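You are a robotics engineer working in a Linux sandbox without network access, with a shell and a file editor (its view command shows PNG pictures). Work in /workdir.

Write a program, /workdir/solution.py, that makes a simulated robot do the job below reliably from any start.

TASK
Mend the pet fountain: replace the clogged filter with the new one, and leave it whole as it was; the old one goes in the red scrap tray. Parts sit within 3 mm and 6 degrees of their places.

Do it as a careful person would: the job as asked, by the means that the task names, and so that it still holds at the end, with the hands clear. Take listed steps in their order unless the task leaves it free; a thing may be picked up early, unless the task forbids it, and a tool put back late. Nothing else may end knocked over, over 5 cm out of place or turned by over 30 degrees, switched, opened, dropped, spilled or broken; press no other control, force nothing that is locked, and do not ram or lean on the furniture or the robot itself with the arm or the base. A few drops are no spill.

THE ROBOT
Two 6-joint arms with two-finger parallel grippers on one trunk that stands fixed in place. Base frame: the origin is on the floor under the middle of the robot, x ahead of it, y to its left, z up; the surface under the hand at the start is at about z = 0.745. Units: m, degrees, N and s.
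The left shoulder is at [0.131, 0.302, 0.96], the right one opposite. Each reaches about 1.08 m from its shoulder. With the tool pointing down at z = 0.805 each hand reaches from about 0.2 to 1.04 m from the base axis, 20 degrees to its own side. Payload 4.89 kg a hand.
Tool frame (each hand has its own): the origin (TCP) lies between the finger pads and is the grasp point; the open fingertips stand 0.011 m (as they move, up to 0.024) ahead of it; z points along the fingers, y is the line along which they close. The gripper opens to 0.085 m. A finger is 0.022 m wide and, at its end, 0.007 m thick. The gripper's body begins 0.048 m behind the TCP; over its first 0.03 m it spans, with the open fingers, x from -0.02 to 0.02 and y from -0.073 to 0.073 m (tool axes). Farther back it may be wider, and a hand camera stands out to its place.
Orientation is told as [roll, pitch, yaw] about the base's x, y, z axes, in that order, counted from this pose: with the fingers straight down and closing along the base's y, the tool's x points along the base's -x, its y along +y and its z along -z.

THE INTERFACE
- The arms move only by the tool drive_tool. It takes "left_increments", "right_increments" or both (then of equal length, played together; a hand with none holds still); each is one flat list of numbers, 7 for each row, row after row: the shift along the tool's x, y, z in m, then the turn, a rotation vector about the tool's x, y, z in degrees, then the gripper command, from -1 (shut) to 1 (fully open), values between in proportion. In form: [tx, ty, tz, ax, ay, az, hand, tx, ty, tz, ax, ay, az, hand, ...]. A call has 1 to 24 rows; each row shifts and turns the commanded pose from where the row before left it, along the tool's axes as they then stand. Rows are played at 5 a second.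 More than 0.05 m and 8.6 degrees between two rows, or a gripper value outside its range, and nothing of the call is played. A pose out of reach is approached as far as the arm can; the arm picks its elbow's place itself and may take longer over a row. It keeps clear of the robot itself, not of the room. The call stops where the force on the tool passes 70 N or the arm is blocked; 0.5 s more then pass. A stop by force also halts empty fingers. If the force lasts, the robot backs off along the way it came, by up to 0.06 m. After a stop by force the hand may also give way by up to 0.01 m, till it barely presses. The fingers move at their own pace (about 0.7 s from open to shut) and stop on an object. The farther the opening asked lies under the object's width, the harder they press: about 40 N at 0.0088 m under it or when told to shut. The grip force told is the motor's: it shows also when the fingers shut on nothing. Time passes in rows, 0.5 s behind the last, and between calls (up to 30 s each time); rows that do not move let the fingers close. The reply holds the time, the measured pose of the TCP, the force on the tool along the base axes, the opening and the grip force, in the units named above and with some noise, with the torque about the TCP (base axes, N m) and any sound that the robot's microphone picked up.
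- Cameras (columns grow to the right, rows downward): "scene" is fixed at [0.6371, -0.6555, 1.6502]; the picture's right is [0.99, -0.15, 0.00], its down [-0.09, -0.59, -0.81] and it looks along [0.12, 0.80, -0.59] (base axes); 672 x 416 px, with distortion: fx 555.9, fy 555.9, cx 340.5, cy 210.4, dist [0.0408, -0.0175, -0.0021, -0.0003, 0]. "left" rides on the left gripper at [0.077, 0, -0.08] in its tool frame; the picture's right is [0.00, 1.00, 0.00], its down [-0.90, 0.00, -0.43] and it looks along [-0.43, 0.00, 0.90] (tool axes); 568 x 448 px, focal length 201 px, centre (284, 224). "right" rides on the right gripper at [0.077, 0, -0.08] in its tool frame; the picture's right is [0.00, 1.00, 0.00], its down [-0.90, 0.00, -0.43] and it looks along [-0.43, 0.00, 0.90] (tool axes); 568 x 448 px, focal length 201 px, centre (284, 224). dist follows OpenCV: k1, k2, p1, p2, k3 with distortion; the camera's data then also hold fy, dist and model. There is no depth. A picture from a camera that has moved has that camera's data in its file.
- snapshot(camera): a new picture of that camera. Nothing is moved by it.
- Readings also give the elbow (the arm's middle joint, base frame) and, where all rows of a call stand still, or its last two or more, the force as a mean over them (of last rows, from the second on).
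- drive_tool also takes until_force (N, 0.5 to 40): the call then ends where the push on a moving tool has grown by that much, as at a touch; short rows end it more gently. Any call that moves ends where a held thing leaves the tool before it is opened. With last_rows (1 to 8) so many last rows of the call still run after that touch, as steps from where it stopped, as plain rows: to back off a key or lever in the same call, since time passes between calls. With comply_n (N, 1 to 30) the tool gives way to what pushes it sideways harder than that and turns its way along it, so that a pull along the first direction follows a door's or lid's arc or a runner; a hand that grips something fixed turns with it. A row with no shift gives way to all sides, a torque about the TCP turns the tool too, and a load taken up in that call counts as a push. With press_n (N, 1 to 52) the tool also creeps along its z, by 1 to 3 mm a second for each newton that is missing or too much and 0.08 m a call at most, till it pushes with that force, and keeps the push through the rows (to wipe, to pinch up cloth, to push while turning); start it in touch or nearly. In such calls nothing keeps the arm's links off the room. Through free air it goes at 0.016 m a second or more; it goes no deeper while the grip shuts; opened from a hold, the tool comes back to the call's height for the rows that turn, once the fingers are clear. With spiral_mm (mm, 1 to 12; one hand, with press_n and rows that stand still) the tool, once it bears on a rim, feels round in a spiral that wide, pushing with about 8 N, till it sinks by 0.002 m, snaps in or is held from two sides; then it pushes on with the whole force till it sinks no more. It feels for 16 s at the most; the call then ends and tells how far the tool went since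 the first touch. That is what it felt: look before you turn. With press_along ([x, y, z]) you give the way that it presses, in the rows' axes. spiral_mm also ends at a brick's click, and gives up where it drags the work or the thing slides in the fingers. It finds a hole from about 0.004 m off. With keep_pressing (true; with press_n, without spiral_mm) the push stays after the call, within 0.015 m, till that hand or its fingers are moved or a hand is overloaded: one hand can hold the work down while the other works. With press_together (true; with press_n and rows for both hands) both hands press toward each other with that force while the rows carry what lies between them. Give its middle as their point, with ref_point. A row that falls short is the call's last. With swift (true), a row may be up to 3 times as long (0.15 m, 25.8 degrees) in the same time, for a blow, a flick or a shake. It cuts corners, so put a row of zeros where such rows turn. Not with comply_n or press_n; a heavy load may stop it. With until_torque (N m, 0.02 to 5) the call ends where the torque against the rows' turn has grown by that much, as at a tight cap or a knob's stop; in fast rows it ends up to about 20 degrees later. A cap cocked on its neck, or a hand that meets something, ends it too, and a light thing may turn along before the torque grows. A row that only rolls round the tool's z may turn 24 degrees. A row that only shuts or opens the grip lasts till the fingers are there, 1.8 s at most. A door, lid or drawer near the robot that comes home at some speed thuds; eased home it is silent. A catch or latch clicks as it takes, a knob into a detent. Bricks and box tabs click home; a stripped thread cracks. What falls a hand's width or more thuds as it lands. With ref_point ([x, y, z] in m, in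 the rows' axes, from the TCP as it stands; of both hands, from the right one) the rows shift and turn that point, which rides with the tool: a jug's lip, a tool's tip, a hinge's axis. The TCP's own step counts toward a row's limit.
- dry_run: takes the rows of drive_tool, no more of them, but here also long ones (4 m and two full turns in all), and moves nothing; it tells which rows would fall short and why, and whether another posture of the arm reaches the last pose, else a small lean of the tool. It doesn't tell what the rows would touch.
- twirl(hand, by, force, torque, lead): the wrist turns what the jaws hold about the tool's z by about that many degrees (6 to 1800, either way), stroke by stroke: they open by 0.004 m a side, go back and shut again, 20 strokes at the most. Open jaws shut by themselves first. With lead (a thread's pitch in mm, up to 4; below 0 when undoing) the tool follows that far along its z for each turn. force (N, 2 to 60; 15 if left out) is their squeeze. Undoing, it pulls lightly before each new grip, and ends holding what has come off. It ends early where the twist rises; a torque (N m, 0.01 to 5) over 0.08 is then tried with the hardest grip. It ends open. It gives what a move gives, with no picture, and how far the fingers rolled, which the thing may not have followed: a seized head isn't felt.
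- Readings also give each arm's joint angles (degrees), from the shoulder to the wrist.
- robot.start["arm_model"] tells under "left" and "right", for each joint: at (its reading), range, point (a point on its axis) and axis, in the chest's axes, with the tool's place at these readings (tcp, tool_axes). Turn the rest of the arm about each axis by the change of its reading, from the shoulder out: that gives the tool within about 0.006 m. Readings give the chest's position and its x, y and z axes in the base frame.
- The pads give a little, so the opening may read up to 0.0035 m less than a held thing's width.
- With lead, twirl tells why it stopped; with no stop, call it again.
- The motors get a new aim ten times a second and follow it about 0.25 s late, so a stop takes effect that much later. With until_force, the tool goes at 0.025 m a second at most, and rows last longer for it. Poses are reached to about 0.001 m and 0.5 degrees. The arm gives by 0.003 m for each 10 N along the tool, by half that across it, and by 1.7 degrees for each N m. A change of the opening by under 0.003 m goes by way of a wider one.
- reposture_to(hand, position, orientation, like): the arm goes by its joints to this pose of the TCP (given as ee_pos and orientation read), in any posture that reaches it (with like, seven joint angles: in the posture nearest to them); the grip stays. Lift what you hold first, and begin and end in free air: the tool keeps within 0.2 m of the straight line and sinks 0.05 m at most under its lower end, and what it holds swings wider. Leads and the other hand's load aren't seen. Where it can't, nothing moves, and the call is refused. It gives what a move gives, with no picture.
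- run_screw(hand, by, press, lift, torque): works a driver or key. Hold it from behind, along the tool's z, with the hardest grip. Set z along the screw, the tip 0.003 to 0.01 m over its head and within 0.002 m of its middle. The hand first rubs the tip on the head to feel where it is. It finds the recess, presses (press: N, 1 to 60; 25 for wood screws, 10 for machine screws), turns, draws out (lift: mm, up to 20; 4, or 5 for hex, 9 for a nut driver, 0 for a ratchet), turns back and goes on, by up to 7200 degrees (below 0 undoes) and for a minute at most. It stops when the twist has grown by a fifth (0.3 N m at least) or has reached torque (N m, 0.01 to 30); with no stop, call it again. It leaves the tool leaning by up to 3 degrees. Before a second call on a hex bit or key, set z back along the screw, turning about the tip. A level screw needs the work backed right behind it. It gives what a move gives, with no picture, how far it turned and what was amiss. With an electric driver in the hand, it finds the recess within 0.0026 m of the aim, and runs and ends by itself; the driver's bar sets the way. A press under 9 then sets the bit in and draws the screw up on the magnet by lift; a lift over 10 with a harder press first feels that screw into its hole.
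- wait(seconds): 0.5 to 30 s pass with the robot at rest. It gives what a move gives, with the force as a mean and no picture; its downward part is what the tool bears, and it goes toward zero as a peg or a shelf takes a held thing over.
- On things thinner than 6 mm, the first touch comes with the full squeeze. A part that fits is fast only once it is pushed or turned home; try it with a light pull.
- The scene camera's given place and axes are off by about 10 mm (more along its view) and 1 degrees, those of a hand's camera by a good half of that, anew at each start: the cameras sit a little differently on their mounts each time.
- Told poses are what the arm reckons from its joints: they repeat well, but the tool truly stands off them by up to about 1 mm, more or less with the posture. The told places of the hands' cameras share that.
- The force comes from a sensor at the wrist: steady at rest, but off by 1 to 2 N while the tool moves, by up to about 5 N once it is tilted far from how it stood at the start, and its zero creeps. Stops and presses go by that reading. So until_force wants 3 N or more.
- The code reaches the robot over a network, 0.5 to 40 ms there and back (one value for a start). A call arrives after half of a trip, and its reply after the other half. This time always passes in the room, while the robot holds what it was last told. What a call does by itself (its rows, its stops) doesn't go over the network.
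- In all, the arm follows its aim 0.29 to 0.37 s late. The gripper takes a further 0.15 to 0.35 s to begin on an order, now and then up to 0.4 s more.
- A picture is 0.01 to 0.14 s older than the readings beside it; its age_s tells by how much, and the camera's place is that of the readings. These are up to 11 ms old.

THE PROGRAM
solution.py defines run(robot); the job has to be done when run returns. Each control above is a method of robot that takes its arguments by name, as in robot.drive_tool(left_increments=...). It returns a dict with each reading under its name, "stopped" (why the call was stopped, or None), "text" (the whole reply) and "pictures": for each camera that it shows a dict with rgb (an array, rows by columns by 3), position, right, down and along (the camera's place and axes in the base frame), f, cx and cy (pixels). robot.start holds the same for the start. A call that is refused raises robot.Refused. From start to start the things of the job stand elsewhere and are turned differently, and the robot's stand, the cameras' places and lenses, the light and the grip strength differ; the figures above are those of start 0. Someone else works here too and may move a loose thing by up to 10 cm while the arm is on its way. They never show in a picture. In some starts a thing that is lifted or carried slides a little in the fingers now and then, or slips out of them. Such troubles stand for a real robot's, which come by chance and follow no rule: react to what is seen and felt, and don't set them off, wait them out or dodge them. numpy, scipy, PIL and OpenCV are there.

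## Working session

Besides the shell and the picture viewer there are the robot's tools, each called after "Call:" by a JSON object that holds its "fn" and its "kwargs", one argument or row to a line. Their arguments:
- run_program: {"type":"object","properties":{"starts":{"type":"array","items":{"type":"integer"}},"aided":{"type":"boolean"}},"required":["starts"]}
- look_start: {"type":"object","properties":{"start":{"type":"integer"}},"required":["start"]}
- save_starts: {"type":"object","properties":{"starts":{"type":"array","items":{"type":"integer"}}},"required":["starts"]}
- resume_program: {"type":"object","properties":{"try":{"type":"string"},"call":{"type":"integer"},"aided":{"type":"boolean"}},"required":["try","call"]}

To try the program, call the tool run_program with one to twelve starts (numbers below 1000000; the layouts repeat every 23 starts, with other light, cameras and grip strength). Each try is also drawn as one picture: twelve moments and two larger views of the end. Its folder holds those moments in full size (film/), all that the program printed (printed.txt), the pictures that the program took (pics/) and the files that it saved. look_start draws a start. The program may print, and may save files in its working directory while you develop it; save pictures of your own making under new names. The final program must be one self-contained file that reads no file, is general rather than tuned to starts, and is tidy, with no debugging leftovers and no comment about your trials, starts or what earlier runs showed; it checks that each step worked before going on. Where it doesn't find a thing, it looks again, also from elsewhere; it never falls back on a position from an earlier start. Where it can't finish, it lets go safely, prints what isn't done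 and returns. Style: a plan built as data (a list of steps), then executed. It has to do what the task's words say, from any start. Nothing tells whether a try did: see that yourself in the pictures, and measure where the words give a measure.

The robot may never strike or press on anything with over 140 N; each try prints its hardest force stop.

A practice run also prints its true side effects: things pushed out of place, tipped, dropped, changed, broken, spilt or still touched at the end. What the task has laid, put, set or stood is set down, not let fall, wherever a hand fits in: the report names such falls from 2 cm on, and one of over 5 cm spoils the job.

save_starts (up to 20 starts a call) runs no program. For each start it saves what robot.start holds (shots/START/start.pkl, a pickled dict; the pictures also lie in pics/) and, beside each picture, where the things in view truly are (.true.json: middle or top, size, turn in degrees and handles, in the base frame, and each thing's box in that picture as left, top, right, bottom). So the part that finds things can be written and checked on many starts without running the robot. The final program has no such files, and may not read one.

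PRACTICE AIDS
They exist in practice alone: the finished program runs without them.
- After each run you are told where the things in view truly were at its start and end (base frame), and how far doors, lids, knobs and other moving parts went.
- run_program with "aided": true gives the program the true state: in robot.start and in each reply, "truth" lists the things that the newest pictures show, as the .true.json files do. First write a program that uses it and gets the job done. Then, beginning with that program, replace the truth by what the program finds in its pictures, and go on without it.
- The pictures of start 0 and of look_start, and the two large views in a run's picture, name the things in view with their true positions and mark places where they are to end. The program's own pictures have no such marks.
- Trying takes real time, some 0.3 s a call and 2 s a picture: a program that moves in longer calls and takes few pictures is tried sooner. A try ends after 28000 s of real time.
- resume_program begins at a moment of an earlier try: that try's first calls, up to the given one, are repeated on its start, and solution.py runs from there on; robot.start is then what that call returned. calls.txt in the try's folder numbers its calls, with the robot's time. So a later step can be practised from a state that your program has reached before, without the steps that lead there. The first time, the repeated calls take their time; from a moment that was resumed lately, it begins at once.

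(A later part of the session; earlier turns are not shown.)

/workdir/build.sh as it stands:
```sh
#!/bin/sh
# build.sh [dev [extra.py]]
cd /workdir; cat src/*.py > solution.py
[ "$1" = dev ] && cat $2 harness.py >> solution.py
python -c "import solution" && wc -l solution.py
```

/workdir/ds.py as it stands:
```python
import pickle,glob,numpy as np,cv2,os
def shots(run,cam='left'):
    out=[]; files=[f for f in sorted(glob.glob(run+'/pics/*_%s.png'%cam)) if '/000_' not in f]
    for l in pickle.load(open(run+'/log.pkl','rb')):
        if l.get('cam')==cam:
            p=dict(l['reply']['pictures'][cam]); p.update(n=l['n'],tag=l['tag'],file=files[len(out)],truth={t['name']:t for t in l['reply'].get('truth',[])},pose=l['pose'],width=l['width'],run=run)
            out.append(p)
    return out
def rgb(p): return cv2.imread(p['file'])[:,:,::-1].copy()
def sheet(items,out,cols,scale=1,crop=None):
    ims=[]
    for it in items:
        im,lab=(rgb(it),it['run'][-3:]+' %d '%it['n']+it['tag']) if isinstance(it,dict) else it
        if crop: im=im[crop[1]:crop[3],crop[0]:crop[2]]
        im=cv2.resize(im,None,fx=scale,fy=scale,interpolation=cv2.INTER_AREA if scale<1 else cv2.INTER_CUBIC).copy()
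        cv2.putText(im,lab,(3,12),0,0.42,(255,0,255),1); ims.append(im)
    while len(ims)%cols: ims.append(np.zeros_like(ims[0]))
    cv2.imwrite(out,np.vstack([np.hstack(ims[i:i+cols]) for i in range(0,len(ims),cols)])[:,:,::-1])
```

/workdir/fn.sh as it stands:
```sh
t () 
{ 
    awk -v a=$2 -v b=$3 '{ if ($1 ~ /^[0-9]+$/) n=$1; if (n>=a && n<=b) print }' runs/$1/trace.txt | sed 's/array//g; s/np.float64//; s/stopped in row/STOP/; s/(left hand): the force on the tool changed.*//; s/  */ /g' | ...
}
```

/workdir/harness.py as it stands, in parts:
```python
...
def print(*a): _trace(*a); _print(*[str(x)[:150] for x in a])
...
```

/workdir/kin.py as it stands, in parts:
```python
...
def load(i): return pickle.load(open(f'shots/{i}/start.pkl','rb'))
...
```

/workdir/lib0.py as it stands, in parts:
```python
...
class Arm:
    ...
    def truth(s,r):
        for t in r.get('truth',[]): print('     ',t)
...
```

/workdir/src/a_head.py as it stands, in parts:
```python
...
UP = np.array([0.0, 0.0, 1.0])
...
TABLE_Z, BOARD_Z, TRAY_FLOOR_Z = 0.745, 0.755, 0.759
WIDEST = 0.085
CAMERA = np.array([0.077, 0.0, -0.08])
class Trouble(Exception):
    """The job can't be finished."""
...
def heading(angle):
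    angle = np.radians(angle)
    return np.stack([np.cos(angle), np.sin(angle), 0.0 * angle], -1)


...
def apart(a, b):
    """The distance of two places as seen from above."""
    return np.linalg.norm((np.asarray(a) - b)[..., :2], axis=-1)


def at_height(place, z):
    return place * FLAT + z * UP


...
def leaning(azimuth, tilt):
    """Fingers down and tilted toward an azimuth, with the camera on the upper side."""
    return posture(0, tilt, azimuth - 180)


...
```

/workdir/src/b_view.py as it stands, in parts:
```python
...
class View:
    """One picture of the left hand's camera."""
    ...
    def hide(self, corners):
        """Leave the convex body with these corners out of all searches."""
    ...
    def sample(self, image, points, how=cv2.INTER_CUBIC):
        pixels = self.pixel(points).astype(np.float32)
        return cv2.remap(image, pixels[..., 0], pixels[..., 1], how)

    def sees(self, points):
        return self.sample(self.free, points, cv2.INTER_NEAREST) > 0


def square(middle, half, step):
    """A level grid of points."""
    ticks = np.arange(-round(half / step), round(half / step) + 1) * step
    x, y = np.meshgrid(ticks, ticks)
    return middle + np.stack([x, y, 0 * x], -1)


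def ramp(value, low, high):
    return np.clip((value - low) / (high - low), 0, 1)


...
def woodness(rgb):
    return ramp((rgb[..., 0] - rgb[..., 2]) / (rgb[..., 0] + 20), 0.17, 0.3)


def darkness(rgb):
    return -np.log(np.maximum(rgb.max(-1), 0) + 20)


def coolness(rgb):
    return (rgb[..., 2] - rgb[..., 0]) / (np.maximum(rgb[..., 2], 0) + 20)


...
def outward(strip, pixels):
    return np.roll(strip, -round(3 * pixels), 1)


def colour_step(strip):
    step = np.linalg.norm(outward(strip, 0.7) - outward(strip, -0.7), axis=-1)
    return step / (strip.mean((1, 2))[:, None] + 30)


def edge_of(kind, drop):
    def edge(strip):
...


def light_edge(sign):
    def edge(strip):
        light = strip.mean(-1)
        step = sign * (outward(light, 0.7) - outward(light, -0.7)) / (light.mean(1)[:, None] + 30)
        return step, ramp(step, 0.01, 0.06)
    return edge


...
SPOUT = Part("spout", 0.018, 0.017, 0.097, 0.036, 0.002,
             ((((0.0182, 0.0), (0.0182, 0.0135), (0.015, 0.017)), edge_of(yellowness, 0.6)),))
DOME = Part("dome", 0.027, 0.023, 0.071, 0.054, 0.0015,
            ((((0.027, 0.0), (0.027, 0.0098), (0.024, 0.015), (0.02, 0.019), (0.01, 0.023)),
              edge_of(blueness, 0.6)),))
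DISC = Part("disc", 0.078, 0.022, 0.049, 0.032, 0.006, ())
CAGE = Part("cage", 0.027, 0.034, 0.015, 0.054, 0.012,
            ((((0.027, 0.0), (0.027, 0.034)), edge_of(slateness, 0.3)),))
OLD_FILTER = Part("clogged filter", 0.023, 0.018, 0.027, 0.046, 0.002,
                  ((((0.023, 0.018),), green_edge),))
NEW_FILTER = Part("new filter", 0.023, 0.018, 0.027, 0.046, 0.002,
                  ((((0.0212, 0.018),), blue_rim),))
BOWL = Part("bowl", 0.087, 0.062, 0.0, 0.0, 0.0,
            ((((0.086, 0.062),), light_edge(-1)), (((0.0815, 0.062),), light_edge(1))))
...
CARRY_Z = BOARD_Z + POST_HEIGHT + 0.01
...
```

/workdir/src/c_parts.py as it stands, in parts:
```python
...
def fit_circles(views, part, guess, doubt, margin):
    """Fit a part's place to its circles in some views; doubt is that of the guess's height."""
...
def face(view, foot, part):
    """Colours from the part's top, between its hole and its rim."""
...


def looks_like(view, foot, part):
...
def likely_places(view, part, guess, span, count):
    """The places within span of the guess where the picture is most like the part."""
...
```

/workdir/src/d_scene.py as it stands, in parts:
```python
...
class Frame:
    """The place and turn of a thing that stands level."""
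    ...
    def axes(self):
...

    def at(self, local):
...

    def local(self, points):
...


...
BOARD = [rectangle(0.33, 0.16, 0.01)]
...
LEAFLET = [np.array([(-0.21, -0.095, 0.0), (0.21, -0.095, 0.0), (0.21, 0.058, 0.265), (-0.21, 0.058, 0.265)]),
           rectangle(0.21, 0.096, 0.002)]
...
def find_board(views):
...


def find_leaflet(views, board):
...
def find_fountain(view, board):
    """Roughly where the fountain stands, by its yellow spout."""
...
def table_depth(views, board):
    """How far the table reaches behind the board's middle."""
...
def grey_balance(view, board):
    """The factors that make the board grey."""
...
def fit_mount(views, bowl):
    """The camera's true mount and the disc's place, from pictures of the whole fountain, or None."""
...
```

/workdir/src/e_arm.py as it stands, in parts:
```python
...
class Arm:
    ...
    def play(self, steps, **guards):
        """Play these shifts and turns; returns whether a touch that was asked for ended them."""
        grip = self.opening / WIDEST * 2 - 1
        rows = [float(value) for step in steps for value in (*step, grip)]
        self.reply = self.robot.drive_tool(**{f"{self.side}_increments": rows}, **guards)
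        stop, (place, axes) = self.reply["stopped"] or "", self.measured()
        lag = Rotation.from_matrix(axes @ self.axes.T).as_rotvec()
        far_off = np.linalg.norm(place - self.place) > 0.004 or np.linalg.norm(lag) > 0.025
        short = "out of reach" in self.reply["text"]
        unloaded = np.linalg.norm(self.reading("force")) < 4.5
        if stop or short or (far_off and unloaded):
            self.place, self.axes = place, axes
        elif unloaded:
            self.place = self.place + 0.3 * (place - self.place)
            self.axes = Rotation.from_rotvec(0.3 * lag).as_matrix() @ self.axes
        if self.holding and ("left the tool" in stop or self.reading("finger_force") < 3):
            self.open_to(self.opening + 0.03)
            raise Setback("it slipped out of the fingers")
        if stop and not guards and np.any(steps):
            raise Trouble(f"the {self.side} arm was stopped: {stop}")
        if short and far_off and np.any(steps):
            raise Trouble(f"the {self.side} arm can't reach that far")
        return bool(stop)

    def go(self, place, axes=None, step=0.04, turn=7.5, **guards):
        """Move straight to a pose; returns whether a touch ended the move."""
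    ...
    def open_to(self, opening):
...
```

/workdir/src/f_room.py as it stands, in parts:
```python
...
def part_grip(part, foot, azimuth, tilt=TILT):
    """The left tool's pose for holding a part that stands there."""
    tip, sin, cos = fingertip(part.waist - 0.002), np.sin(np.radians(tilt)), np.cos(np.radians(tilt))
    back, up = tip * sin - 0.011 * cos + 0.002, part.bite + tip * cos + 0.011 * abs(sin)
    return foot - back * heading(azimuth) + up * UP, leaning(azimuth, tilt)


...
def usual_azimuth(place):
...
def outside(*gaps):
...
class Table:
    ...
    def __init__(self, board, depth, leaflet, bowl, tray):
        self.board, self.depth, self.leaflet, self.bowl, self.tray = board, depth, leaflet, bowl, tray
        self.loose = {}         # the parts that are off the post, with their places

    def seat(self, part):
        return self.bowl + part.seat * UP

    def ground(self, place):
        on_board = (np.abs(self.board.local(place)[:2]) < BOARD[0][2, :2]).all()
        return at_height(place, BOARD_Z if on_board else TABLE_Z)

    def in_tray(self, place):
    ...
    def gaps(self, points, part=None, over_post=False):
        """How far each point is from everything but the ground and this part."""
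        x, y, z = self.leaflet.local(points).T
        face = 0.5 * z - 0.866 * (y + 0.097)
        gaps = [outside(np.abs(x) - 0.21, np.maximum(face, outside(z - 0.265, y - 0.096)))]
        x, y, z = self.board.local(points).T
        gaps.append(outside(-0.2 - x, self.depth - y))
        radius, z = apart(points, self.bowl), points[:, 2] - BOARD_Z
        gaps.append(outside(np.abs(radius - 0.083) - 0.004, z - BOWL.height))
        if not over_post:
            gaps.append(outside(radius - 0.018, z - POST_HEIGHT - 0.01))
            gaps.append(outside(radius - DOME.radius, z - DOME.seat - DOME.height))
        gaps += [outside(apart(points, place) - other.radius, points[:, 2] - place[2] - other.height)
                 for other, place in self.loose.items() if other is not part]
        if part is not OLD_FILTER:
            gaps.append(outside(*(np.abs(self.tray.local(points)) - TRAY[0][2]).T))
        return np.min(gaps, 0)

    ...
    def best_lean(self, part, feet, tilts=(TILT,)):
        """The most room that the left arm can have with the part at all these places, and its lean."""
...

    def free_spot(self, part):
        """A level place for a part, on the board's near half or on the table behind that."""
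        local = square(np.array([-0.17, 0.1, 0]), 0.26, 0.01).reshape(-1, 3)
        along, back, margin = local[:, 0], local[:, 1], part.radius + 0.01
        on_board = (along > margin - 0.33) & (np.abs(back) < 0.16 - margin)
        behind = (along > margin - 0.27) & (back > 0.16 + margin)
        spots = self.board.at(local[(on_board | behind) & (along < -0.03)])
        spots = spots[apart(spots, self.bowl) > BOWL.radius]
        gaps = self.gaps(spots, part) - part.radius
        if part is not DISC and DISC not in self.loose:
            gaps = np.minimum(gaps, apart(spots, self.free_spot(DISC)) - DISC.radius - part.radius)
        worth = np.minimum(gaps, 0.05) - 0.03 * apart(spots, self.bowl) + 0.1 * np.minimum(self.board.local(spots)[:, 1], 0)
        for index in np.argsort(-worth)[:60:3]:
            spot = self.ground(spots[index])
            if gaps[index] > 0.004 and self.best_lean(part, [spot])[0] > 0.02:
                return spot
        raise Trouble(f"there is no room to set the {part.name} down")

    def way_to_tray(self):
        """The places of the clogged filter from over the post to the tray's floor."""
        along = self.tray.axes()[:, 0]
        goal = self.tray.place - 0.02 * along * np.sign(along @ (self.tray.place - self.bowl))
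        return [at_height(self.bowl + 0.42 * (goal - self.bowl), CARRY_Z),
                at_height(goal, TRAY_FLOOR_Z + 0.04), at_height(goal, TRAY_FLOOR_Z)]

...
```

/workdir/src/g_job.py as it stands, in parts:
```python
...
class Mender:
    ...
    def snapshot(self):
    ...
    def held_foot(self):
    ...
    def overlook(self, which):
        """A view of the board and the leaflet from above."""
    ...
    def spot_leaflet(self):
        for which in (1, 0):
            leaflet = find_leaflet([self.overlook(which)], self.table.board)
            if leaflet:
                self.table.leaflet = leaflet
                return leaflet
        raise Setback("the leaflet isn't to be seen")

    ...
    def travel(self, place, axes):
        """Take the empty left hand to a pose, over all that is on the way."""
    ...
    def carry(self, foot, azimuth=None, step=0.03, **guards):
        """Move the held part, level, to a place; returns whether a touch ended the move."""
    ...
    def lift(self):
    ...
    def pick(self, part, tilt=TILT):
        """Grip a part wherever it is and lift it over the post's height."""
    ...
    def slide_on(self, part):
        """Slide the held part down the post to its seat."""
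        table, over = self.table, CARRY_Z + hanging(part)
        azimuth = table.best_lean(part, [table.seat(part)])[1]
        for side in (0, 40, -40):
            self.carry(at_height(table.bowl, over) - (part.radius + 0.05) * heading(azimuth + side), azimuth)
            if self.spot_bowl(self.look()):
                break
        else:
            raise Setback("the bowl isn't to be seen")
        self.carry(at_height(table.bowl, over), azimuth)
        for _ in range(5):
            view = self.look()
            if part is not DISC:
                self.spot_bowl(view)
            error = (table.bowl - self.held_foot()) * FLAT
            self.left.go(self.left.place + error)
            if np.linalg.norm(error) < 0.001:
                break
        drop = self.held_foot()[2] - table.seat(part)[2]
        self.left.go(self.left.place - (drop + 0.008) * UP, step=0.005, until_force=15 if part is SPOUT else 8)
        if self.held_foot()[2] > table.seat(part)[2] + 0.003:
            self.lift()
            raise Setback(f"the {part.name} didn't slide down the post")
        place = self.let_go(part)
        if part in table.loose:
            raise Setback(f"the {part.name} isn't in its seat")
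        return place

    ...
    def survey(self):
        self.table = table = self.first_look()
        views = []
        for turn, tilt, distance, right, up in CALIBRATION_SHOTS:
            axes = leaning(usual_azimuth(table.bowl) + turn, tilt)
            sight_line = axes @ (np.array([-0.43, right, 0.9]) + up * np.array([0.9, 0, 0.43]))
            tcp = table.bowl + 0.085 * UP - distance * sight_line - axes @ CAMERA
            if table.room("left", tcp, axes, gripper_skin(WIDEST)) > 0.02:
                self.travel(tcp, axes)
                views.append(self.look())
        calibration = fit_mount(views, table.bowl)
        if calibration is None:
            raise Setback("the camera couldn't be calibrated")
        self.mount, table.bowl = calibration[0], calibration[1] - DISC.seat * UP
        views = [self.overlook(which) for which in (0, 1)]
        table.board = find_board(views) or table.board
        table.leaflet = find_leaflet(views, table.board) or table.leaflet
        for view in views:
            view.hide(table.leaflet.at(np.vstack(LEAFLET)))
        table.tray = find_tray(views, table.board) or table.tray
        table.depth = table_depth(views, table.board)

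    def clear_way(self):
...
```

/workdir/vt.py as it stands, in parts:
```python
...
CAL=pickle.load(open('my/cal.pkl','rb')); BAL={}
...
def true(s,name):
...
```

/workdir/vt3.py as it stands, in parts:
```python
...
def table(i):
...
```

```bash
cd /workdir && . ./fn.sh; ls runs | tr '\n' ' '; echo; grep -l "LOST\|left the tool" runs/*/printed.txt; grep -h "heard: snap" runs/021*/trace.txt | cut -c1-60,130-300 | wc -l;  grep "slide_on(spout) .*until" runs/021*/trace.txt | sed 's/.*start//; s/trace.txt//; s/fit(spout)\/slide_on(spout)//; s/stopped in row.*as much/STOP/' | cut -c1-190;  t 021_start19 150 200 | grep -i "cage" | head -30
```

```text
003_start3 004_start3 005_start3 006_start3 007_start3 008_start1 008_start11 008_start12 008_start13 008_start14 008_start15 008_start2 008_start4 008_start5 008_start6 008_start7 008_start8 009_start3 009_start8 010_start3 010_start8 011_start3 012_start3 013_start8 014_start3 015_start3 016_start3 017_start0 017_start1 017_start2 017_start4 017_start5 017_start6 017_start7 017_start9 018_start0 018_start1 018_start10 018_start11 018_start2 018_start3 018_start4 018_start5 018_start6 018_start7 018_start8 018_start9 019_start3 019_start8 020_start3 020_start8 021_start0 021_start1 021_start14 021_start16 021_start19 021_start2 021_start21 021_start4 021_start5 021_start6 
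runs/009_start8/printed.txt
runs/017_start2/printed.txt
runs/017_start4/printed.txt
runs/017_start7/printed.txt
runs/020_start8/printed.txt
8
1/:183 235.5 l  [0.8798, 0.2333, 0.8801] F [1.3, -0.8, 3.6] w 0.0357 35.4 {'until_force': 15} STOP !heard: snap
14/:178 235.3 l  [0.9139, 0.1971, 0.8793] F [-2.1, 0.2, 14.0] w 0.036 34.2 {'until_force': 15}  !heard: snap
19/:264 347.0 l  [0.8424, 0.3367, 0.8799] F [-4.4, 1.2, 12.9] w 0.0348 41.4 {'until_force': 15}  !heard: snap
2/:183 237.2 l  [0.8795, 0.2323, 0.8803] F [-0.2, 1.5, 14.0] w 0.0357 17.9 {'until_force': 15}  !heard: snap
21/:215 274.8 l  [0.8795, 0.2307, 0.8793] F [-1.8, -2.0, 12.8] w 0.0356 27.9 {'until_force': 15}  !heard: snap
4/:184 239.1 l  [0.8795, 0.2328, 0.88] F [-1.4, 0.5, 13.9] w 0.0355 43.7 {'until_force': 15}  !heard: snap
5/:285 369.4 l  [0.8791, 0.2324, 0.8813] F [-0.6, 1.3, -0.4] w 0.0356 32.1 {'until_force': 15} STOP !heard: snap
6/:230 283.6 l  [0.8814, 0.2322, 0.8859] F [1.1, -1.9, -0.2] w 0.0347 28.5 {'until_force': 15} STOP
6/:236 288.9 l  [0.8802, 0.2322, 0.8791] F [1.4, -1.3, 0.3] w 0.0347 28.7 {'until_force': 15} STOP !heard: snap
151 204.9 l fit_cage/fit(cage)/pick(cage) [0.7835, 0.1325, 0.7905] F [0.2, 0.6, -0.1] w 0.0765 0.1 {'until_force': 6} 
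 sight cage [0.787 0.133 0.755] 0.015 -> (([0.7857, 0.1314, 0.754 ]), 0.94, 0.0)
153 207.1 l fit_cage/fit(cage)/pick(cage)/open_to [0.7835, 0.1324, 0.7909] F [0.1, 0.7, -0.3] w 0.0536 41.3 
154 209.4 l fit_cage/fit(cage)/pick(cage)/lift/carry [0.7836, 0.1324, 0.905] F [-0.5, 1.2, -0.8] w 0.0536 41.6 
155 211.3 l fit_cage/fit(cage)/slide_on(cage)/carry [0.7786, 0.3014, 0.9057] F [0.2, 0.7, -1.0] w 0.0536 40.9 
 sight cage [0.78 0.302 0.87 ] 0.015 -> (([0.7803, 0.3028, 0.8689]), 0.98, 0.0)
157 212.7 l fit_cage/fit(cage)/slide_on(cage)/carry [0.8447, 0.3382, 0.9073] F [-0.3, 1.1, -1.0] w 0.0536 41.2 
 sight cage [0.846 0.34 0.87 ] 0.015 -> (([0.8469, 0.3391, 0.87 ]), 0.98, 0.0)
159 213.6 l fit_cage/fit(cage)/slide_on(cage) [0.8454, 0.3391, 0.9069] F [-0.8, 0.9, -1.1] w 0.0536 40.8 
160 218.9 l fit_cage/fit(cage)/slide_on(cage) [0.8444, 0.3387, 0.8059] F [-0.2, 0.6, 0.3] w 0.0536 40.9 {'until_force': 8} STOP 22 
161 220.2 l fit_cage/fit(cage)/slide_on(cage)/let_go(cage)/open_to [0.8444, 0.3387, 0.8059] F [0.0, 0.5, -1.5] w 0.0744 0.0 
162 221.7 l fit_cage/fit(cage)/slide_on(cage)/let_go(cage) [0.8449, 0.3386, 0.8855] F [0.2, 0.9, -1.5] w 0.0744 0.1 
 sight cage [0.847 0.34 0.77 ] 0.02 -> None
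Again: fit the cage, as the cage doesn't stand where it was put.
164 222.6 l fit_cage/locate(disc)/travel [0.8448, 0.3388, 0.9149] F [-0.4, 1.0, -1.4] w 0.0744 0.0 
165 224.9 l fit_cage/locate(disc)/travel [0.5622, 0.3623, 0.9157] F [0.5, 0.9, -0.2] w 0.0744 0.1 
166 225.8 l fit_cage/locate(disc)/travel [0.5621, 0.3622, 0.8879] F [-0.4, 1.3, -0.5] w 0.0744 0.0 
168 227.5 l fit_cage/fit(cage)/pick(cage)/locate(cage)/travel [0.5625, 0.3631, 0.9152] F [-0.5, 0.9, -0.9] w 0.0765 0.1 
169 229.8 l fit_cage/fit(cage)/pick(cage)/locate(cage)/travel [0.844, 0.337, 0.9154] F [-0.5, 0.5, -0.7] w 0.0765 0.0 
 sight cage [0.847 0.34 0.77 ] 0.02 -> None
 sight cage [0.847 0.34 0.77 ] 0.13 -> None
171 232.1 l fit_cage/fit(cage)/pick(cage)/locate(cage)/search(cage)/travel [0.6903, 0.0957, 1.0101] F [-0.5, 1.1, -0.7] w 0.0765 0.0 
 sight cage [0.694 0.096 0.755] 0.25 -> None
 sight cage [0.694 0.096 0.755] 0.25 -> None
 sight cage [0.848 0.34 0.804] 0.09 -> None
 sight cage [0.848 0.34 0.77 ] 0.02 -> None
173 234.3 l fit_cage/fit(cage)/pick(cage)/locate(cage)/search(cage)/travel [0.8115, 0.2573, 1.0107] F [-0.8, 1.2, -0.6] w 0.0765 0.1 
 sight cage [0.814 0.258 0.755] 0.25 -> (([0.8475, 0.3456, 0.7528]), 0.89, 0.0)
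 sight cage [0.814 0.258 0.755] 0.25 -> (([0.8475, 0.3456, 0.7528]), 0.89, 0.0)
 sight cage [0.847 0.34 0.804] 0.09 -> None
```

```bash
cd /workdir && cat >> vt.py <<'E'
try: RC=pickle.load(open('my/rc.pkl','rb'))
except Exception: RC={}
def runcal(run):
    if run not in RC:
        S=ds.shots(run); mk=lambda s,m,b:View({**s,'rgb':ds.rgb(s)},s['pose'],s['width'],m,b)
        v=mk(S[0],np.zeros(6),1); b=find_board([v]); bal=grey_balance(v,b); v=mk(S[0],np.zeros(6),bal)
        v.hide(find_leaflet([v],b).at(np.vstack(LEAFLET)))
        m=fit_mount([mk(s,np.zeros(6),bal) for s in S if s['tag'].endswith('survey/snapshot')],find_fountain(v,b))
        RC[run]=(m[0],bal,m[1]-DISC.seat*UP); pickle.dump(RC,open('my/rc.pkl','wb'))
    return RC[run]
_old_view=view
def view(s):
    if s['run'] in CAL: return _old_view(s)
    m,b,_=runcal(s['run']); return View({**s,'rgb':ds.rgb(s)},s['pose'],s['width'],m,b)
def crop(s,p,half=0.05,step=0.0004,gain=1.0):
    v=view(s); return (np.clip(v.sample(v.rgb,square(p,half,step))*gain,0,255).astype(np.uint8),s['run'][-3:]+' %d '%s['n']+s['tag'][-26:-9])
E
cat > c1.py <<'E'
from vt import *
ims=[]
for run in sorted(ds.glob.glob('runs/021*')):
    for s in ds.shots(run):
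        if 'filter cage' in s['truth']:
            p=true(s,'filter cage')
            if abs(p[2]-0.77)<0.003 and apart(p,runcal(run)[2])<0.005 and 'cage' in s['tag']:
                v=view(s); f=fit_circles([v],CAGE,p,0.004,0.005)
                print(run,s['n'],s['tag'][-30:],((f.place-p)*1e3).round(1),round(f.quality,2),looks_like(v,f.place,CAGE),[((q-p)*1e3).round()[:2] for q in likely_places(v,CAGE,p,0.02,2)], np.median(coolness(face(v,p,CAGE))).round(3))
                ims.append(crop(s,p+0.034*UP,gain=1.5))
ds.sheet(ims[:12],'my/a.png',6)
E
python c1.py
```

```text
runs/021_start0 175 on(cage)/let_go(cage)/snapshot [ 0.  -0.1 -0.6] 0.91 True [array([0., 1.]), array([-11.,  -4.])] 0.094
runs/021_start16 90 take_off_cage/snapshot [-0.2 -0.4 -1.5] 0.67 True [array([2., 1.]), array([13.,  6.])] 0.128
runs/021_start16 91 ck(cage)/locate(cage)/snapshot [-0.3 -0.5 -1.9] 0.67 True [array([2., 1.]), array([13.,  6.])] 0.127
runs/021_start16 93 _off(cage)/pick(cage)/snapshot [-0.7 -0.5 -1.6] 0.63 True [array([3., 2.]), array([-8., -3.])] 0.121
runs/021_start16 95 _off(cage)/pick(cage)/snapshot [-0.6 -0.6 -2. ] 0.73 True [array([-2., -1.]), array([-13.,  -6.])] 0.114
runs/021_start16 164 on(cage)/let_go(cage)/snapshot [-0.7 -0.6 -1.1] 0.67 True [array([2., 1.]), array([-9., -4.])] 0.127
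runs/021_start19 163 on(cage)/let_go(cage)/snapshot [-1.1 -0.1 -0.8] 0.66 True [array([4., 3.]), array([-7., -2.])] 0.099
runs/021_start19 167 fit_cage/locate(disc)/snapshot [ 1.5 -1.  -2.6] 0.95 True [array([-19.,   2.]), array([14., -3.])] 0.102
runs/021_start19 170 ck(cage)/locate(cage)/snapshot [-0.7  0.2 -0.7] 0.62 True [array([3., 2.]), array([13.,  9.])] 0.104
runs/021_start19 172 te(cage)/search(cage)/snapshot [-0.1  1.3 -2.6] 0.84 False [array([ -9., -16.]), array([ 5., 11.])] 0.037
runs/021_start19 174 te(cage)/search(cage)/snapshot [-0.9  0.3 -1.5] 0.96 True [array([1., 0.]), array([ 0., 12.])] 0.106
runs/021_start19 176 ck(cage)/locate(cage)/snapshot [-0.9  0.4 -0.8] 0.64 True [array([3., 2.]), array([12., 10.])] 0.104
runs/021_start19 178 /fit(cage)/pick(cage)/snapshot [-1.  -0.2 -3. ] 0.61 True [array([1., 1.]), array([-11.,   0.])] 0.081
runs/021_start19 180 /fit(cage)/pick(cage)/snapshot [-1.  -0.5  0.2] 0.72 True [array([-1.,  1.]), array([-10.,  -7.])] 0.049
runs/021_start19 191 on(cage)/let_go(cage)/snapshot [-1.2  0.1 -0.4] 0.63 True [array([4., 3.]), array([-7., -2.])] 0.101
runs/021_start19 195 fit_cage/locate(disc)/snapshot [ 1.8 -0.9 -2.6] 0.95 True [array([-19.,   3.]), array([14., -3.])] 0.101
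runs/021_start19 198 ck(cage)/locate(cage)/snapshot [-0.7 -0.  -0.7] 0.56 True [array([4., 3.]), array([-6., -4.])] 0.104
runs/021_start19 200 /fit(cage)/pick(cage)/snapshot [-1.2 -0.1 -1. ] 0.64 True [array([1., 1.]), array([12.,  6.])] 0.087
runs/021_start19 202 /fit(cage)/pick(cage)/snapshot [-1.1 -0.5  0.3] 0.8 True [array([-1.,  1.]), array([-11.,  -6.])] 0.052
runs/021_start19 213 on(cage)/let_go(cage)/snapshot [-0.1  0.5 -0.2] 0.58 True [array([2., 2.]), array([-9., -3.])] 0.1
runs/021_start21 91 take_off_cage/snapshot [ 0.6 -0.6 -1.4] 0.77 True [array([1., 0.]), array([12.,  5.])] 0.111
runs/021_start21 92 ck(cage)/locate(cage)/snapshot [ 0.2 -0.4 -1.1] 0.77 True [array([0., 0.]), array([11.,  5.])] 0.113
runs/021_start21 94 _off(cage)/pick(cage)/snapshot [ 0.3 -1.3 -1.5] 0.68 True [array([1., 0.]), array([-10.,  -5.])] 0.103
runs/021_start21 96 _off(cage)/pick(cage)/snapshot [ 0.1 -1.  -1.5] 0.71 True [array([-1., -1.]), array([-13.,  -4.])] 0.1
runs/021_start21 164 on(cage)/let_go(cage)/snapshot [ 0.7 -0.7 -1.4] 0.77 True [array([1., 0.]), array([-10.,  -5.])] 0.111
runs/021_start5 89 take_off_cage/snapshot [-0.2  0.6 -1.3] 0.83 True [array([-1.,  1.]), array([10.,  6.])] 0.137
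runs/021_start5 90 ck(cage)/locate(cage)/snapshot [-0.1  0.6 -0.7] 0.82 True [array([-1.,  1.]), array([10.,  6.])] 0.135
runs/021_start5 92 _off(cage)/pick(cage)/snapshot [-0.3  0.5 -1.1] 0.82 True [array([-1.,  1.]), array([-12.,  -4.])] 0.132
runs/021_start5 94 _off(cage)/pick(cage)/snapshot [-0.2  0.4 -1.6] 0.82 True [array([-4., -1.]), array([7., 4.])] 0.132
runs/021_start5 221 on(cage)/let_go(cage)/snapshot [-0.2  0.2 -1.3] 0.83 True [array([-1.,  0.]), array([-12.,  -5.])] 0.136
runs/021_start6 91 take_off_cage/snapshot [ 1.1  0.6 -0.5] 0.63 True [array([2., 1.]), array([13.,  6.])] 0.1
runs/021_start6 92 ck(cage)/locate(cage)/snapshot [-0.2  0.1 -2.3] 0.53 True [array([2., 1.]), array([13.,  6.])] 0.102
runs/021_start6 94 _off(cage)/pick(cage)/snapshot [-0.  -0.4 -2.1] 0.62 True [array([3., 1.]), array([-9., -1.])] 0.094
runs/021_start6 96 _off(cage)/pick(cage)/snapshot [-0.2 -0.3 -2.1] 0.72 True [array([-2., -1.]), array([-13.,  -6.])] 0.068
runs/021_start6 166 on(cage)/let_go(cage)/snapshot [ 0.1 -0.8 -2.1] 0.61 True [array([3., 1.]), array([-8., -4.])] 0.101
```

View /workdir/my/a.png

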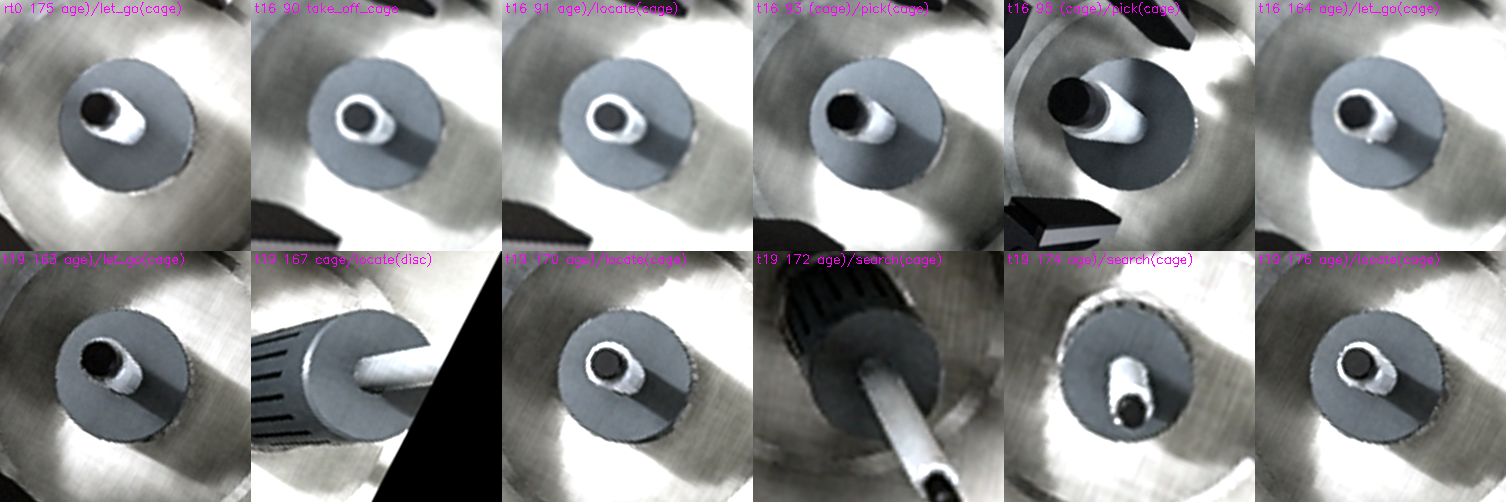

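```bash
cd /workdir && cat > c2.py <<'E'
from vt import *
ims=[]
for run in ['runs/021_start0','runs/021_start1','runs/021_start14','runs/021_start19']:
    S=[s for s in ds.shots(run) if 'overlook' in s['tag'] or 'first' in s['tag']]
    s=S[-1] if run[-2:]!='t0' else S[2]; v=view(s); c=runcal(run)[2]; B=Frame(Frame(at_height(c,0.745),45).at([0,-0.035,0]),45)
    P=B.at(square(np.array([-0.1,0.15,0]),0.55,0.0025))[::-1]
    im=np.clip(v.sample(v.rgb,P),0,255).astype(np.uint8).copy()
    for k in range(-6,5):
        x=int((k*0.1+0.65)/0.0025); cv2.line(im,(x,0),(x,440),(0,255,0) if k else (255,0,0),1)
    for k in range(-3,8):
        y=int((0.7-k*0.1)/0.0025); cv2.line(im,(0,y),(440,y),(0,255,0) if k else (255,0,0),1)
    ims.append((im,run[-7:]))
ds.sheet(ims,'my/a.png',4)
E
python c2.py; python - <<'E'
import pickle
d=pickle.load(open('/workdir/shots/0/start.pkl','rb'))
for j in d['arm_model']['left']['joints'] if 'joints' in d['arm_model']['left'] else [d['arm_model']['left']]: print(j)
E
```

```text
{'at': [-31.11, -3.23, 0.0, 111.1, 107.88, 89.99, -31.14], 'range': [[-170.0, 170.0], [-95.0, 112.0], [0.0, 0.0], [2.0, 164.0], [-66.0, 273.0], [-170.0, 170.0], [-175.0, 175.0]], 'point': [[0.06, 0.42, 0.0], [0.1313, 0.3018, 0.0], [0.1313, 0.3018, 0.0], [0.0431, 0.4016, 0.4243], [0.3625, 0.5944, 0.3041], [0.4281, 0.4857, 0.3041], [0.5138, 0.5373, 0.2041]], 'axis': [[0.0, 0.0, -1.0], [-0.5167, 0.8562, 0.0], [0.0, 0.0, 0.0], [-0.5167, 0.8562, 0.0], [0.5167, -0.8562, 0.0], [0.8562, 0.5167, 0.0002], [-0.0003, 0.0001, 1.0]], 'slides': [False, False, False, False, False, False, False], 'tcp': [0.5138, 0.5373, 0.062], 'tool_axes': [[-1.0, 0.0005, -0.0003], [0.0005, 1.0, -0.0001], [0.0003, -0.0001, -1.0]]}
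```

View /workdir/my/a.png

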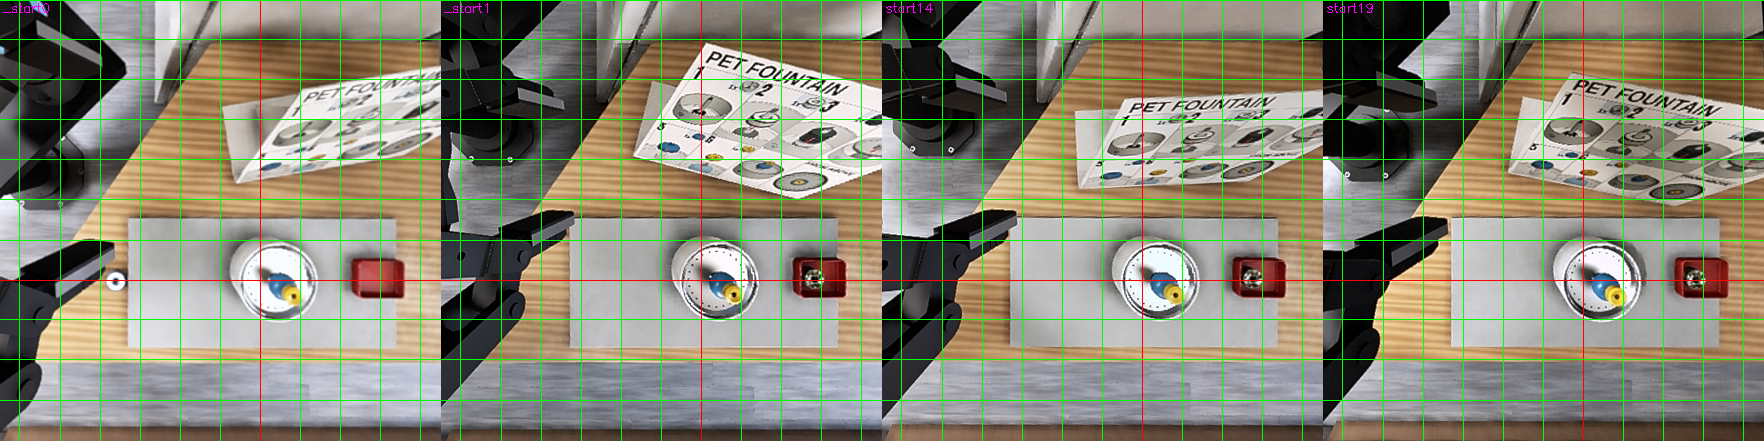

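```bash
cd /workdir && python - <<'E'
def sub(p,a,b):
    s=open(p).read(); assert a in s,(p,a); open(p,'w').write(s.replace(a,b))
# cage edge
sub('src/b_view.py','''def light_edge(sign):''','''def slate_edge(strip):
    step, dark, cool = colour_step(strip), darkness(strip), coolness(strip)
    drops = [ramp(outward(kind, -2) - outward(kind, 2), 0, drop) for kind, drop in ((dark, 0.3), (cool, 0.1))]
    return step, ramp(step, 0.02, 0.1) * np.maximum(*drops)


def light_edge(sign):''')
sub('src/b_view.py','edge_of(slateness, 0.3)','slate_edge')
# table map and board step
sub('src/f_room.py','''        self.loose = {}         # the parts that are off the post, with their places
''','''        self.loose = {}         # the parts that are off the post, with their places
        self.overviews = []
''')
sub('src/f_room.py','''    def ground(self, place):
        on_board = (np.abs(self.board.local(place)[:2]) < BOARD[0][2, :2]).all()
        return at_height(place, BOARD_Z if on_board else TABLE_Z)
''','''    def off_board(self, places):
        """How far places are beyond the board's edge; below zero on the board."""
        return (np.abs(self.board.local(places)) - BOARD[0][2])[..., :2].max(-1)

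    def ground(self, place):
        return at_height(place, BOARD_Z if self.off_board(place) < 0 else TABLE_Z)
''')
sub('src/f_room.py','''        gaps.append(outside(-0.2 - x, self.depth - y))
''','''        gaps.append(outside(-0.2 - x, self.depth - y))
        gaps.append(np.where(points[:, 2] < BOARD_Z + 0.0005, np.maximum(self.off_board(points), 0), 1))
''')
s=open('src/f_room.py').read(); a=s.index('    def free_spot'); b=s.index('    def way_to_tray')
s=s[:a]+'''    def free_spot(self, part):
        """A level place for a part, on the board's near half or on the table behind that."""
        grid = self.board.at(square(np.array([-0.2, 0.1, 0]), 0.4, 0.01))
        wood = sum((view.sample(woodness(view.rgb), grid) - 0.5) * view.sees(grid) for view in self.overviews)
        step = self.off_board(grid)
        firm = (wood > 0) | (step < 0.02)
        inland = 0.01 * cv2.distanceTransform(firm.astype(np.uint8), cv2.DIST_L2, 5) - part.radius
        along = self.board.local(grid)[..., 0]
        fit = ((step < -part.radius - 0.008) | (step > part.radius + 0.025)) & (inland > 0.025)
        fit &= (along > -0.33) & (along < -0.03) & (apart(grid, self.bowl) > BOWL.radius)
        spots = at_height(grid[fit], BOARD_Z + 0.002)
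        gaps = self.gaps(spots, part) - part.radius
        if part is not DISC and DISC not in self.loose:
            gaps = np.minimum(gaps, apart(spots, self.free_spot(DISC)) - DISC.radius - part.radius)
        worth = np.minimum(gaps, 0.05) + 0.1 * np.minimum(inland[fit], 0.1) - 0.03 * apart(spots, self.bowl)
        for index in np.argsort(-worth)[:90:3]:
            spot = self.ground(spots[index])
            if gaps[index] > 0.004 and self.best_lean(part, [spot])[0] > 0.02:
                return spot
        raise Trouble(f"there is no room to set the {part.name} down")

'''+s[b:]
open('src/f_room.py','w').write(s)
sub('src/g_job.py','''            leaflet = find_leaflet([self.overlook(which)], self.table.board)
            if leaflet:
                self.table.leaflet = leaflet
''','''            view = self.overlook(which)
            leaflet = find_leaflet([view], self.table.board)
            if leaflet:
                view.hide(leaflet.at(np.vstack(LEAFLET)))
                self.table.leaflet = leaflet
                self.table.overviews.append(view)
''')
sub('src/g_job.py','''        table.depth = table_depth(views, table.board)
''','''        table.depth, table.overviews = table_depth(views, table.board), views
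''')
sub('src/g_job.py','''        drop = self.held_foot()[2] - table.seat(part)[2]
        self.left.go(self.left.place - (drop + 0.008) * UP, step=0.005, until_force=15 if part is SPOUT else 8)
        if self.held_foot()[2] > table.seat(part)[2] + 0.003:
            self.lift()
''','''        arm, force = self.left, 15 if part is SPOUT else 8
        for feeling in (False, True, True):
            if feeling:
                arm.play([np.zeros(6)] * 2, press_n=force, spiral_mm=4, press_along=list(-arm.axes[2]))
            drop = self.held_foot()[2] - table.seat(part)[2]
            if drop > 0.003:
                arm.go(arm.place - (drop + 0.008) * UP, step=0.005, until_force=force)
            if self.held_foot()[2] < table.seat(part)[2] + 0.003:
                break
        else:
            self.lift()
''')
sub('src/e_arm.py','''        if stop or short or (far_off and unloaded):''','''        if stop or short or "press_n" in guards or (far_off and unloaded):''')
E
python c1.py | cut -c9-22,50-90 | awk 'NR%3==0'
cat > x_fall.py <<'E'


# ---- experiment: drop parts in odd poses and photograph them
TN={SPOUT:'yellow spout',DOME:'blue fountain dome',DISC:'drinking disc',CAGE:'filter cage',OLD_FILTER:'clogged filter',NEW_FILTER:'new filter'}
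RNG=np.random.default_rng()
def photo(m,part):
    t=m.robot.truth[TN[part]]; c=np.array(t['centre']); az=usual_azimuth(c); ax=leaning(az,30)
    m.left.opening=WIDEST
    for a,b in ((0,0),(-0.06,0.09),(-0.06,-0.09),(0.07,0)):
        eye=c+0.2*UP+a*heading(az)+b*heading(az+90)
        m.travel(eye-ax@CAMERA,ax); m.snapshot()
        c=np.array(m.robot.truth[TN[part]]['centre'])
    t=m.robot.truth[TN[part]]; print(part.name,t['centre'],t['tilt'])
    m.table.loose[part]=m.table.ground(c)
def tumble(m,part):
    m.pick(part,-10 if RNG.random()<0.6 else 30)
    spot=m.table.free_spot(part); az=usual_azimuth(spot)+RNG.uniform(-20,60)
    m.carry(at_height(spot,CARRY_Z+0.02),az)
    ax=leaning(az,RNG.uniform(55,85)); m.left.go(at_height(spot,RNG.uniform(0.82,0.87))-ax@m.hold,ax)
    m.left.open_to(WIDEST); m.left.go(m.left.place+0.06*UP)
    photo(m,part)
def cage_off(m):
    if CAGE not in m.table.loose and m.table.loose[DISC][2]<0.77: tumble(m,CAGE)
PLAN=[PLAN[0],PLAN[1],PLAN[2],('a',tumble,NEW_FILTER),('a',tumble,SPOUT),('a',tumble,DOME),PLAN[5],('c',cage_off),('a',tumble,OLD_FILTER)]
E
python - <<'E'
s=open('/workdir/src/f_room.py').read()
a="""    back, up = tip * sin - 0.011 * cos + 0.002, part.bite + tip * cos + 0.011 * abs(sin)"""
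assert a in s
s=s.replace(a,"""    back, up = tip * sin - np.copysign(0.011 * cos - 0.002, sin), part.bite + tip * cos + 0.011 * abs(sin)""")
open('/workdir/src/f_room.py','w').write(s)
E
./build.sh dev x_fall.py
```

```text
_start16 91 ckt [-0.6 -0.8 -2. ] 0.92 True [array([2., 
_start16 164 oot [-1.1 -0.8 -1.4] 0.9 True [array([2., 
_start19 170 cot [-1.  -0.  -0.9] 0.86 True [array([3.,
_start19 176 cot [-1.   0.3 -0.1] 0.92 True [array([3.,
_start19 191 oot [-1.2  0.1 -0.4] 0.89 True [array([4.,
_start19 200 /ot [-1.3 -0.  -1.1] 0.96 True [array([1.,
_start21 91 ta-0.6 -1.5] 0.89 True [array([1., 0.]), ar
_start21 96 _ot [ 0.1 -0.9 -1.6] 0.75 True [array([-1.,
_start5 90 ck( [-0.1  0.5 -0.7] 0.83 True [array([-1., 
_start5 221 ont [-0.3  0.2 -1.2] 0.89 True [array([-1.,
_start6 94 _of [-0.1 -0.6 -1.3] 0.9 True [array([3., 1.
1377 solution.py
```

```bash
cd /workdir && sed -i 's/m.pick(part,-10 if RNG.random()<0.6 else 30)/m.pick(part,15 if part in (OLD_FILTER,CAGE) else RNG.choice([-28,-28,0]))/; s/RNG.uniform(55,85))/RNG.uniform(65,88))/; s/RNG.uniform(-20,60)/RNG.uniform(-25,10)/; s/RNG.uniform(0.82,0.87)/RNG.uniform(0.83,0.88)/' x_fall.py && ./build.sh dev x_fall.py
```

```text
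1377 solution.py
```

Call:
{"fn": "run_program", "kwargs": {
  "starts": [5,6,16,21,0,10],
  "aided": true
}}

```text
start 5: the program ran to its end; ended at 79 s after 51 calls; force stops 0; side effects: pet filter is still touched; picture: runs/022_start5/film.png
truly, at the start (base frame, m): new filter middle [0.778, -0.073, 0.764], turned -173.0 degrees; drinking disc middle [0.884, 0.234, 0.815], turned 45.0 degrees; blue fountain dome middle [0.884, 0.234, 0.837], turned 45.0 degrees; yellow spout middle [0.884, 0.234, 0.86], turned 45.0 degrees; pet scrap top [1.085, 0.414, 0.759], turned 45.0 degrees
truly, at the end (base frame, m): new filter middle [0.889, 0.064, 0.878], turned -170.0 degrees; drinking disc middle [0.884, 0.234, 0.815], turned 45.0 degrees; blue fountain dome middle [0.884, 0.234, 0.837], turned 45.0 degrees; yellow spout middle [0.884, 0.234, 0.86], turned 45.0 degrees; pet scrap top [1.085, 0.414, 0.759], turned 45.0 degrees; grey pet board middle [0.909, 0.209, 0.75], turned 45.0 degrees; pet fountain bowl middle [0.884, 0.234, 0.807], turned 45.0 degrees; red scrap tray middle [1.085, 0.414, 0.766], turned 45.0 degrees
Stopped, as the left arm can't reach that far. Not done: a; a; a; take off the disc; c; a.
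Couldn't tidy up, as the left arm can't reach that far.

start 6: the program ran to its end; ended at 121 s after 73 calls; force stops 0; side effects: none; picture: runs/022_start6/film.png
truly, at the start (base frame, m): new filter middle [0.766, 0.063, 0.764], turned 59.0 degrees; drinking disc middle [0.884, 0.234, 0.815], turned 45.0 degrees; blue fountain dome middle [0.884, 0.234, 0.837], turned 45.0 degrees; yellow spout middle [0.884, 0.234, 0.86], turned 45.0 degrees; pet scrap top [1.085, 0.414, 0.759], turned 45.0 degrees
truly, at the end (base frame, m): new filter middle [0.834, 0.082, 0.764], turned -153.0 degrees; drinking disc middle [0.884, 0.234, 0.815], turned 45.0 degrees; blue fountain dome middle [0.884, 0.234, 0.837], turned 45.0 degrees; yellow spout middle [0.884, 0.234, 0.86], turned 45.0 degrees; pet scrap top [1.085, 0.414, 0.759], turned 45.0 degrees
Stopped, as the left arm can't reach that far. Not done: a; a; a; take off the disc; c; a.

start 16: the program ran to its end; ended at 132 s after 100 calls; force stops 0; side effects: none; picture: runs/022_start16/film.png
truly, at the start (base frame, m): new filter middle [0.641, -0.026, 0.754], turned -72.0 degrees; drinking disc middle [0.884, 0.234, 0.815], turned 45.0 degrees; blue fountain dome middle [0.884, 0.234, 0.837], turned 45.0 degrees; yellow spout middle [0.884, 0.234, 0.86], turned 45.0 degrees; pet scrap top [1.085, 0.414, 0.759], turned 45.0 degrees
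truly, at the end (base frame, m): new filter middle [0.641, -0.026, 0.754], turned -72.0 degrees; drinking disc middle [0.884, 0.234, 0.815], turned 45.0 degrees; blue fountain dome middle [0.884, 0.234, 0.837], turned 45.0 degrees; yellow spout middle [0.884, 0.234, 0.86], turned 45.0 degrees; pet scrap top [1.085, 0.414, 0.759], turned 45.0 degrees; pet fountain bowl middle [0.884, 0.234, 0.807], turned 45.0 degrees; grey pet board middle [0.909, 0.209, 0.75], turned 45.0 degrees
Again: a, as the new filter has moved.
Again: a, as the new filter has moved.
Again: a, as the new filter has moved.
Again: a, as the new filter has moved.
Again: a, as the new filter has moved.
Again: a, as the fingers met something by the new filter.
Stopped, as 6 tries have failed. Not done: a; a; a; take off the disc; c; a.

start 21: the program ran to its end; ended at 157 s after 110 calls; force stops 0; side effects: none; picture: runs/022_start21/film.png
truly, at the start (base frame, m): new filter middle [0.66, 0.052, 0.764], turned 64.0 degrees; drinking disc middle [0.884, 0.233, 0.815], turned 45.0 degrees; blue fountain dome middle [0.884, 0.233, 0.837], turned 45.0 degrees; yellow spout middle [0.884, 0.233, 0.86], turned 45.0 degrees; pet scrap top [1.085, 0.414, 0.759], turned 45.0 degrees
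truly, at the end (base frame, m): new filter middle [0.684, 0.182, 0.764], turned 127.0 degrees; drinking disc middle [0.884, 0.233, 0.815], turned 45.0 degrees; blue fountain dome middle [0.884, 0.233, 0.837], turned 45.0 degrees; yellow spout middle [0.693, 0.326, 0.753], turned -146.0 degrees; pet scrap top [1.085, 0.414, 0.759], turned 45.0 degrees
Again: a, as the new filter has moved.
new filter [0.684, 0.182, 0.764] 180
Stopped, as the left arm was stopped: stopped in row 3 (left hand): the arm was blocked; the commanded pose is now the measured one. Not done: a; a; t

start 0: the program ran to its end; ended at 84 s after 62 calls; force stops 0; side effects: none; picture: runs/022_start0/film.png
truly, at the start (base frame, m): new filter middle [0.508, 0.173, 0.754], turned -21.0 degrees; drinking disc middle [0.742, 0.446, 0.815], turned 45.0 degrees; blue fountain dome middle [0.742, 0.446, 0.837], turned 45.0 degrees; yellow spout middle [0.742, 0.446, 0.86], turned 45.0 degrees; pet scrap top [0.944, 0.626, 0.759], turned 45.0 degrees; pet fountain leaflet middle [0.591, 0.775, 0.878], turned 55.0 degrees; pet fountain bowl middle [0.742, 0.446, 0.807], turned 45.0 degrees; grey pet board middle [0.767, 0.421, 0.75], turned 45.0 degrees
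truly, at the end (base frame, m): new filter middle [0.59, 0.399, 0.764], turned -5.0 degrees; drinking disc middle [0.742, 0.446, 0.815], turned 45.0 degrees; blue fountain dome middle [0.742, 0.446, 0.837], turned 45.0 degrees; yellow spout middle [0.742, 0.446, 0.86], turned 45.0 degrees; pet scrap top [0.944, 0.626, 0.759], turned 45.0 degrees; pet fountain bowl middle [0.742, 0.446, 0.807], turned 45.0 degrees; grey pet board middle [0.767, 0.421, 0.75], turned 45.0 degrees; pet fountain leaflet middle [0.591, 0.775, 0.878], turned 55.0 degrees; red scrap tray middle [0.944, 0.626, 0.766], turned 45.0 degrees
Again: a, as the new filter has moved.
Again: a, as the new filter has moved.
Stopped, as the left arm was stopped: stopped in row 12 (left hand): the arm was blocked (forearm on something outside); the commanded pose is now the

start 10: the program ran to its end; ended at 127 s after 73 calls; force stops 0; side effects: none; picture: runs/022_start10/film.png
truly, at the start (base frame, m): new filter middle [0.829, -0.027, 0.764], turned -26.0 degrees; drinking disc middle [0.884, 0.234, 0.815], turned 45.0 degrees; blue fountain dome middle [0.884, 0.234, 0.837], turned 45.0 degrees; yellow spout middle [0.884, 0.234, 0.86], turned 45.0 degrees; pet scrap top [1.085, 0.414, 0.759], turned 45.0 degrees; pet fountain leaflet middle [0.69, 0.455, 0.878], turned 45.0 degrees
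truly, at the end (base frame, m): new filter middle [0.885, 0.074, 0.764], turned 52.0 degrees; drinking disc middle [0.884, 0.234, 0.815], turned 45.0 degrees; blue fountain dome middle [0.884, 0.234, 0.837], turned 45.0 degrees; yellow spout middle [0.884, 0.234, 0.86], turned 45.0 degrees; pet scrap top [1.085, 0.414, 0.759], turned 45.0 degrees
Stopped, as the left arm can't reach that far. Not done: a; a; a; take off the disc; c; a.
```

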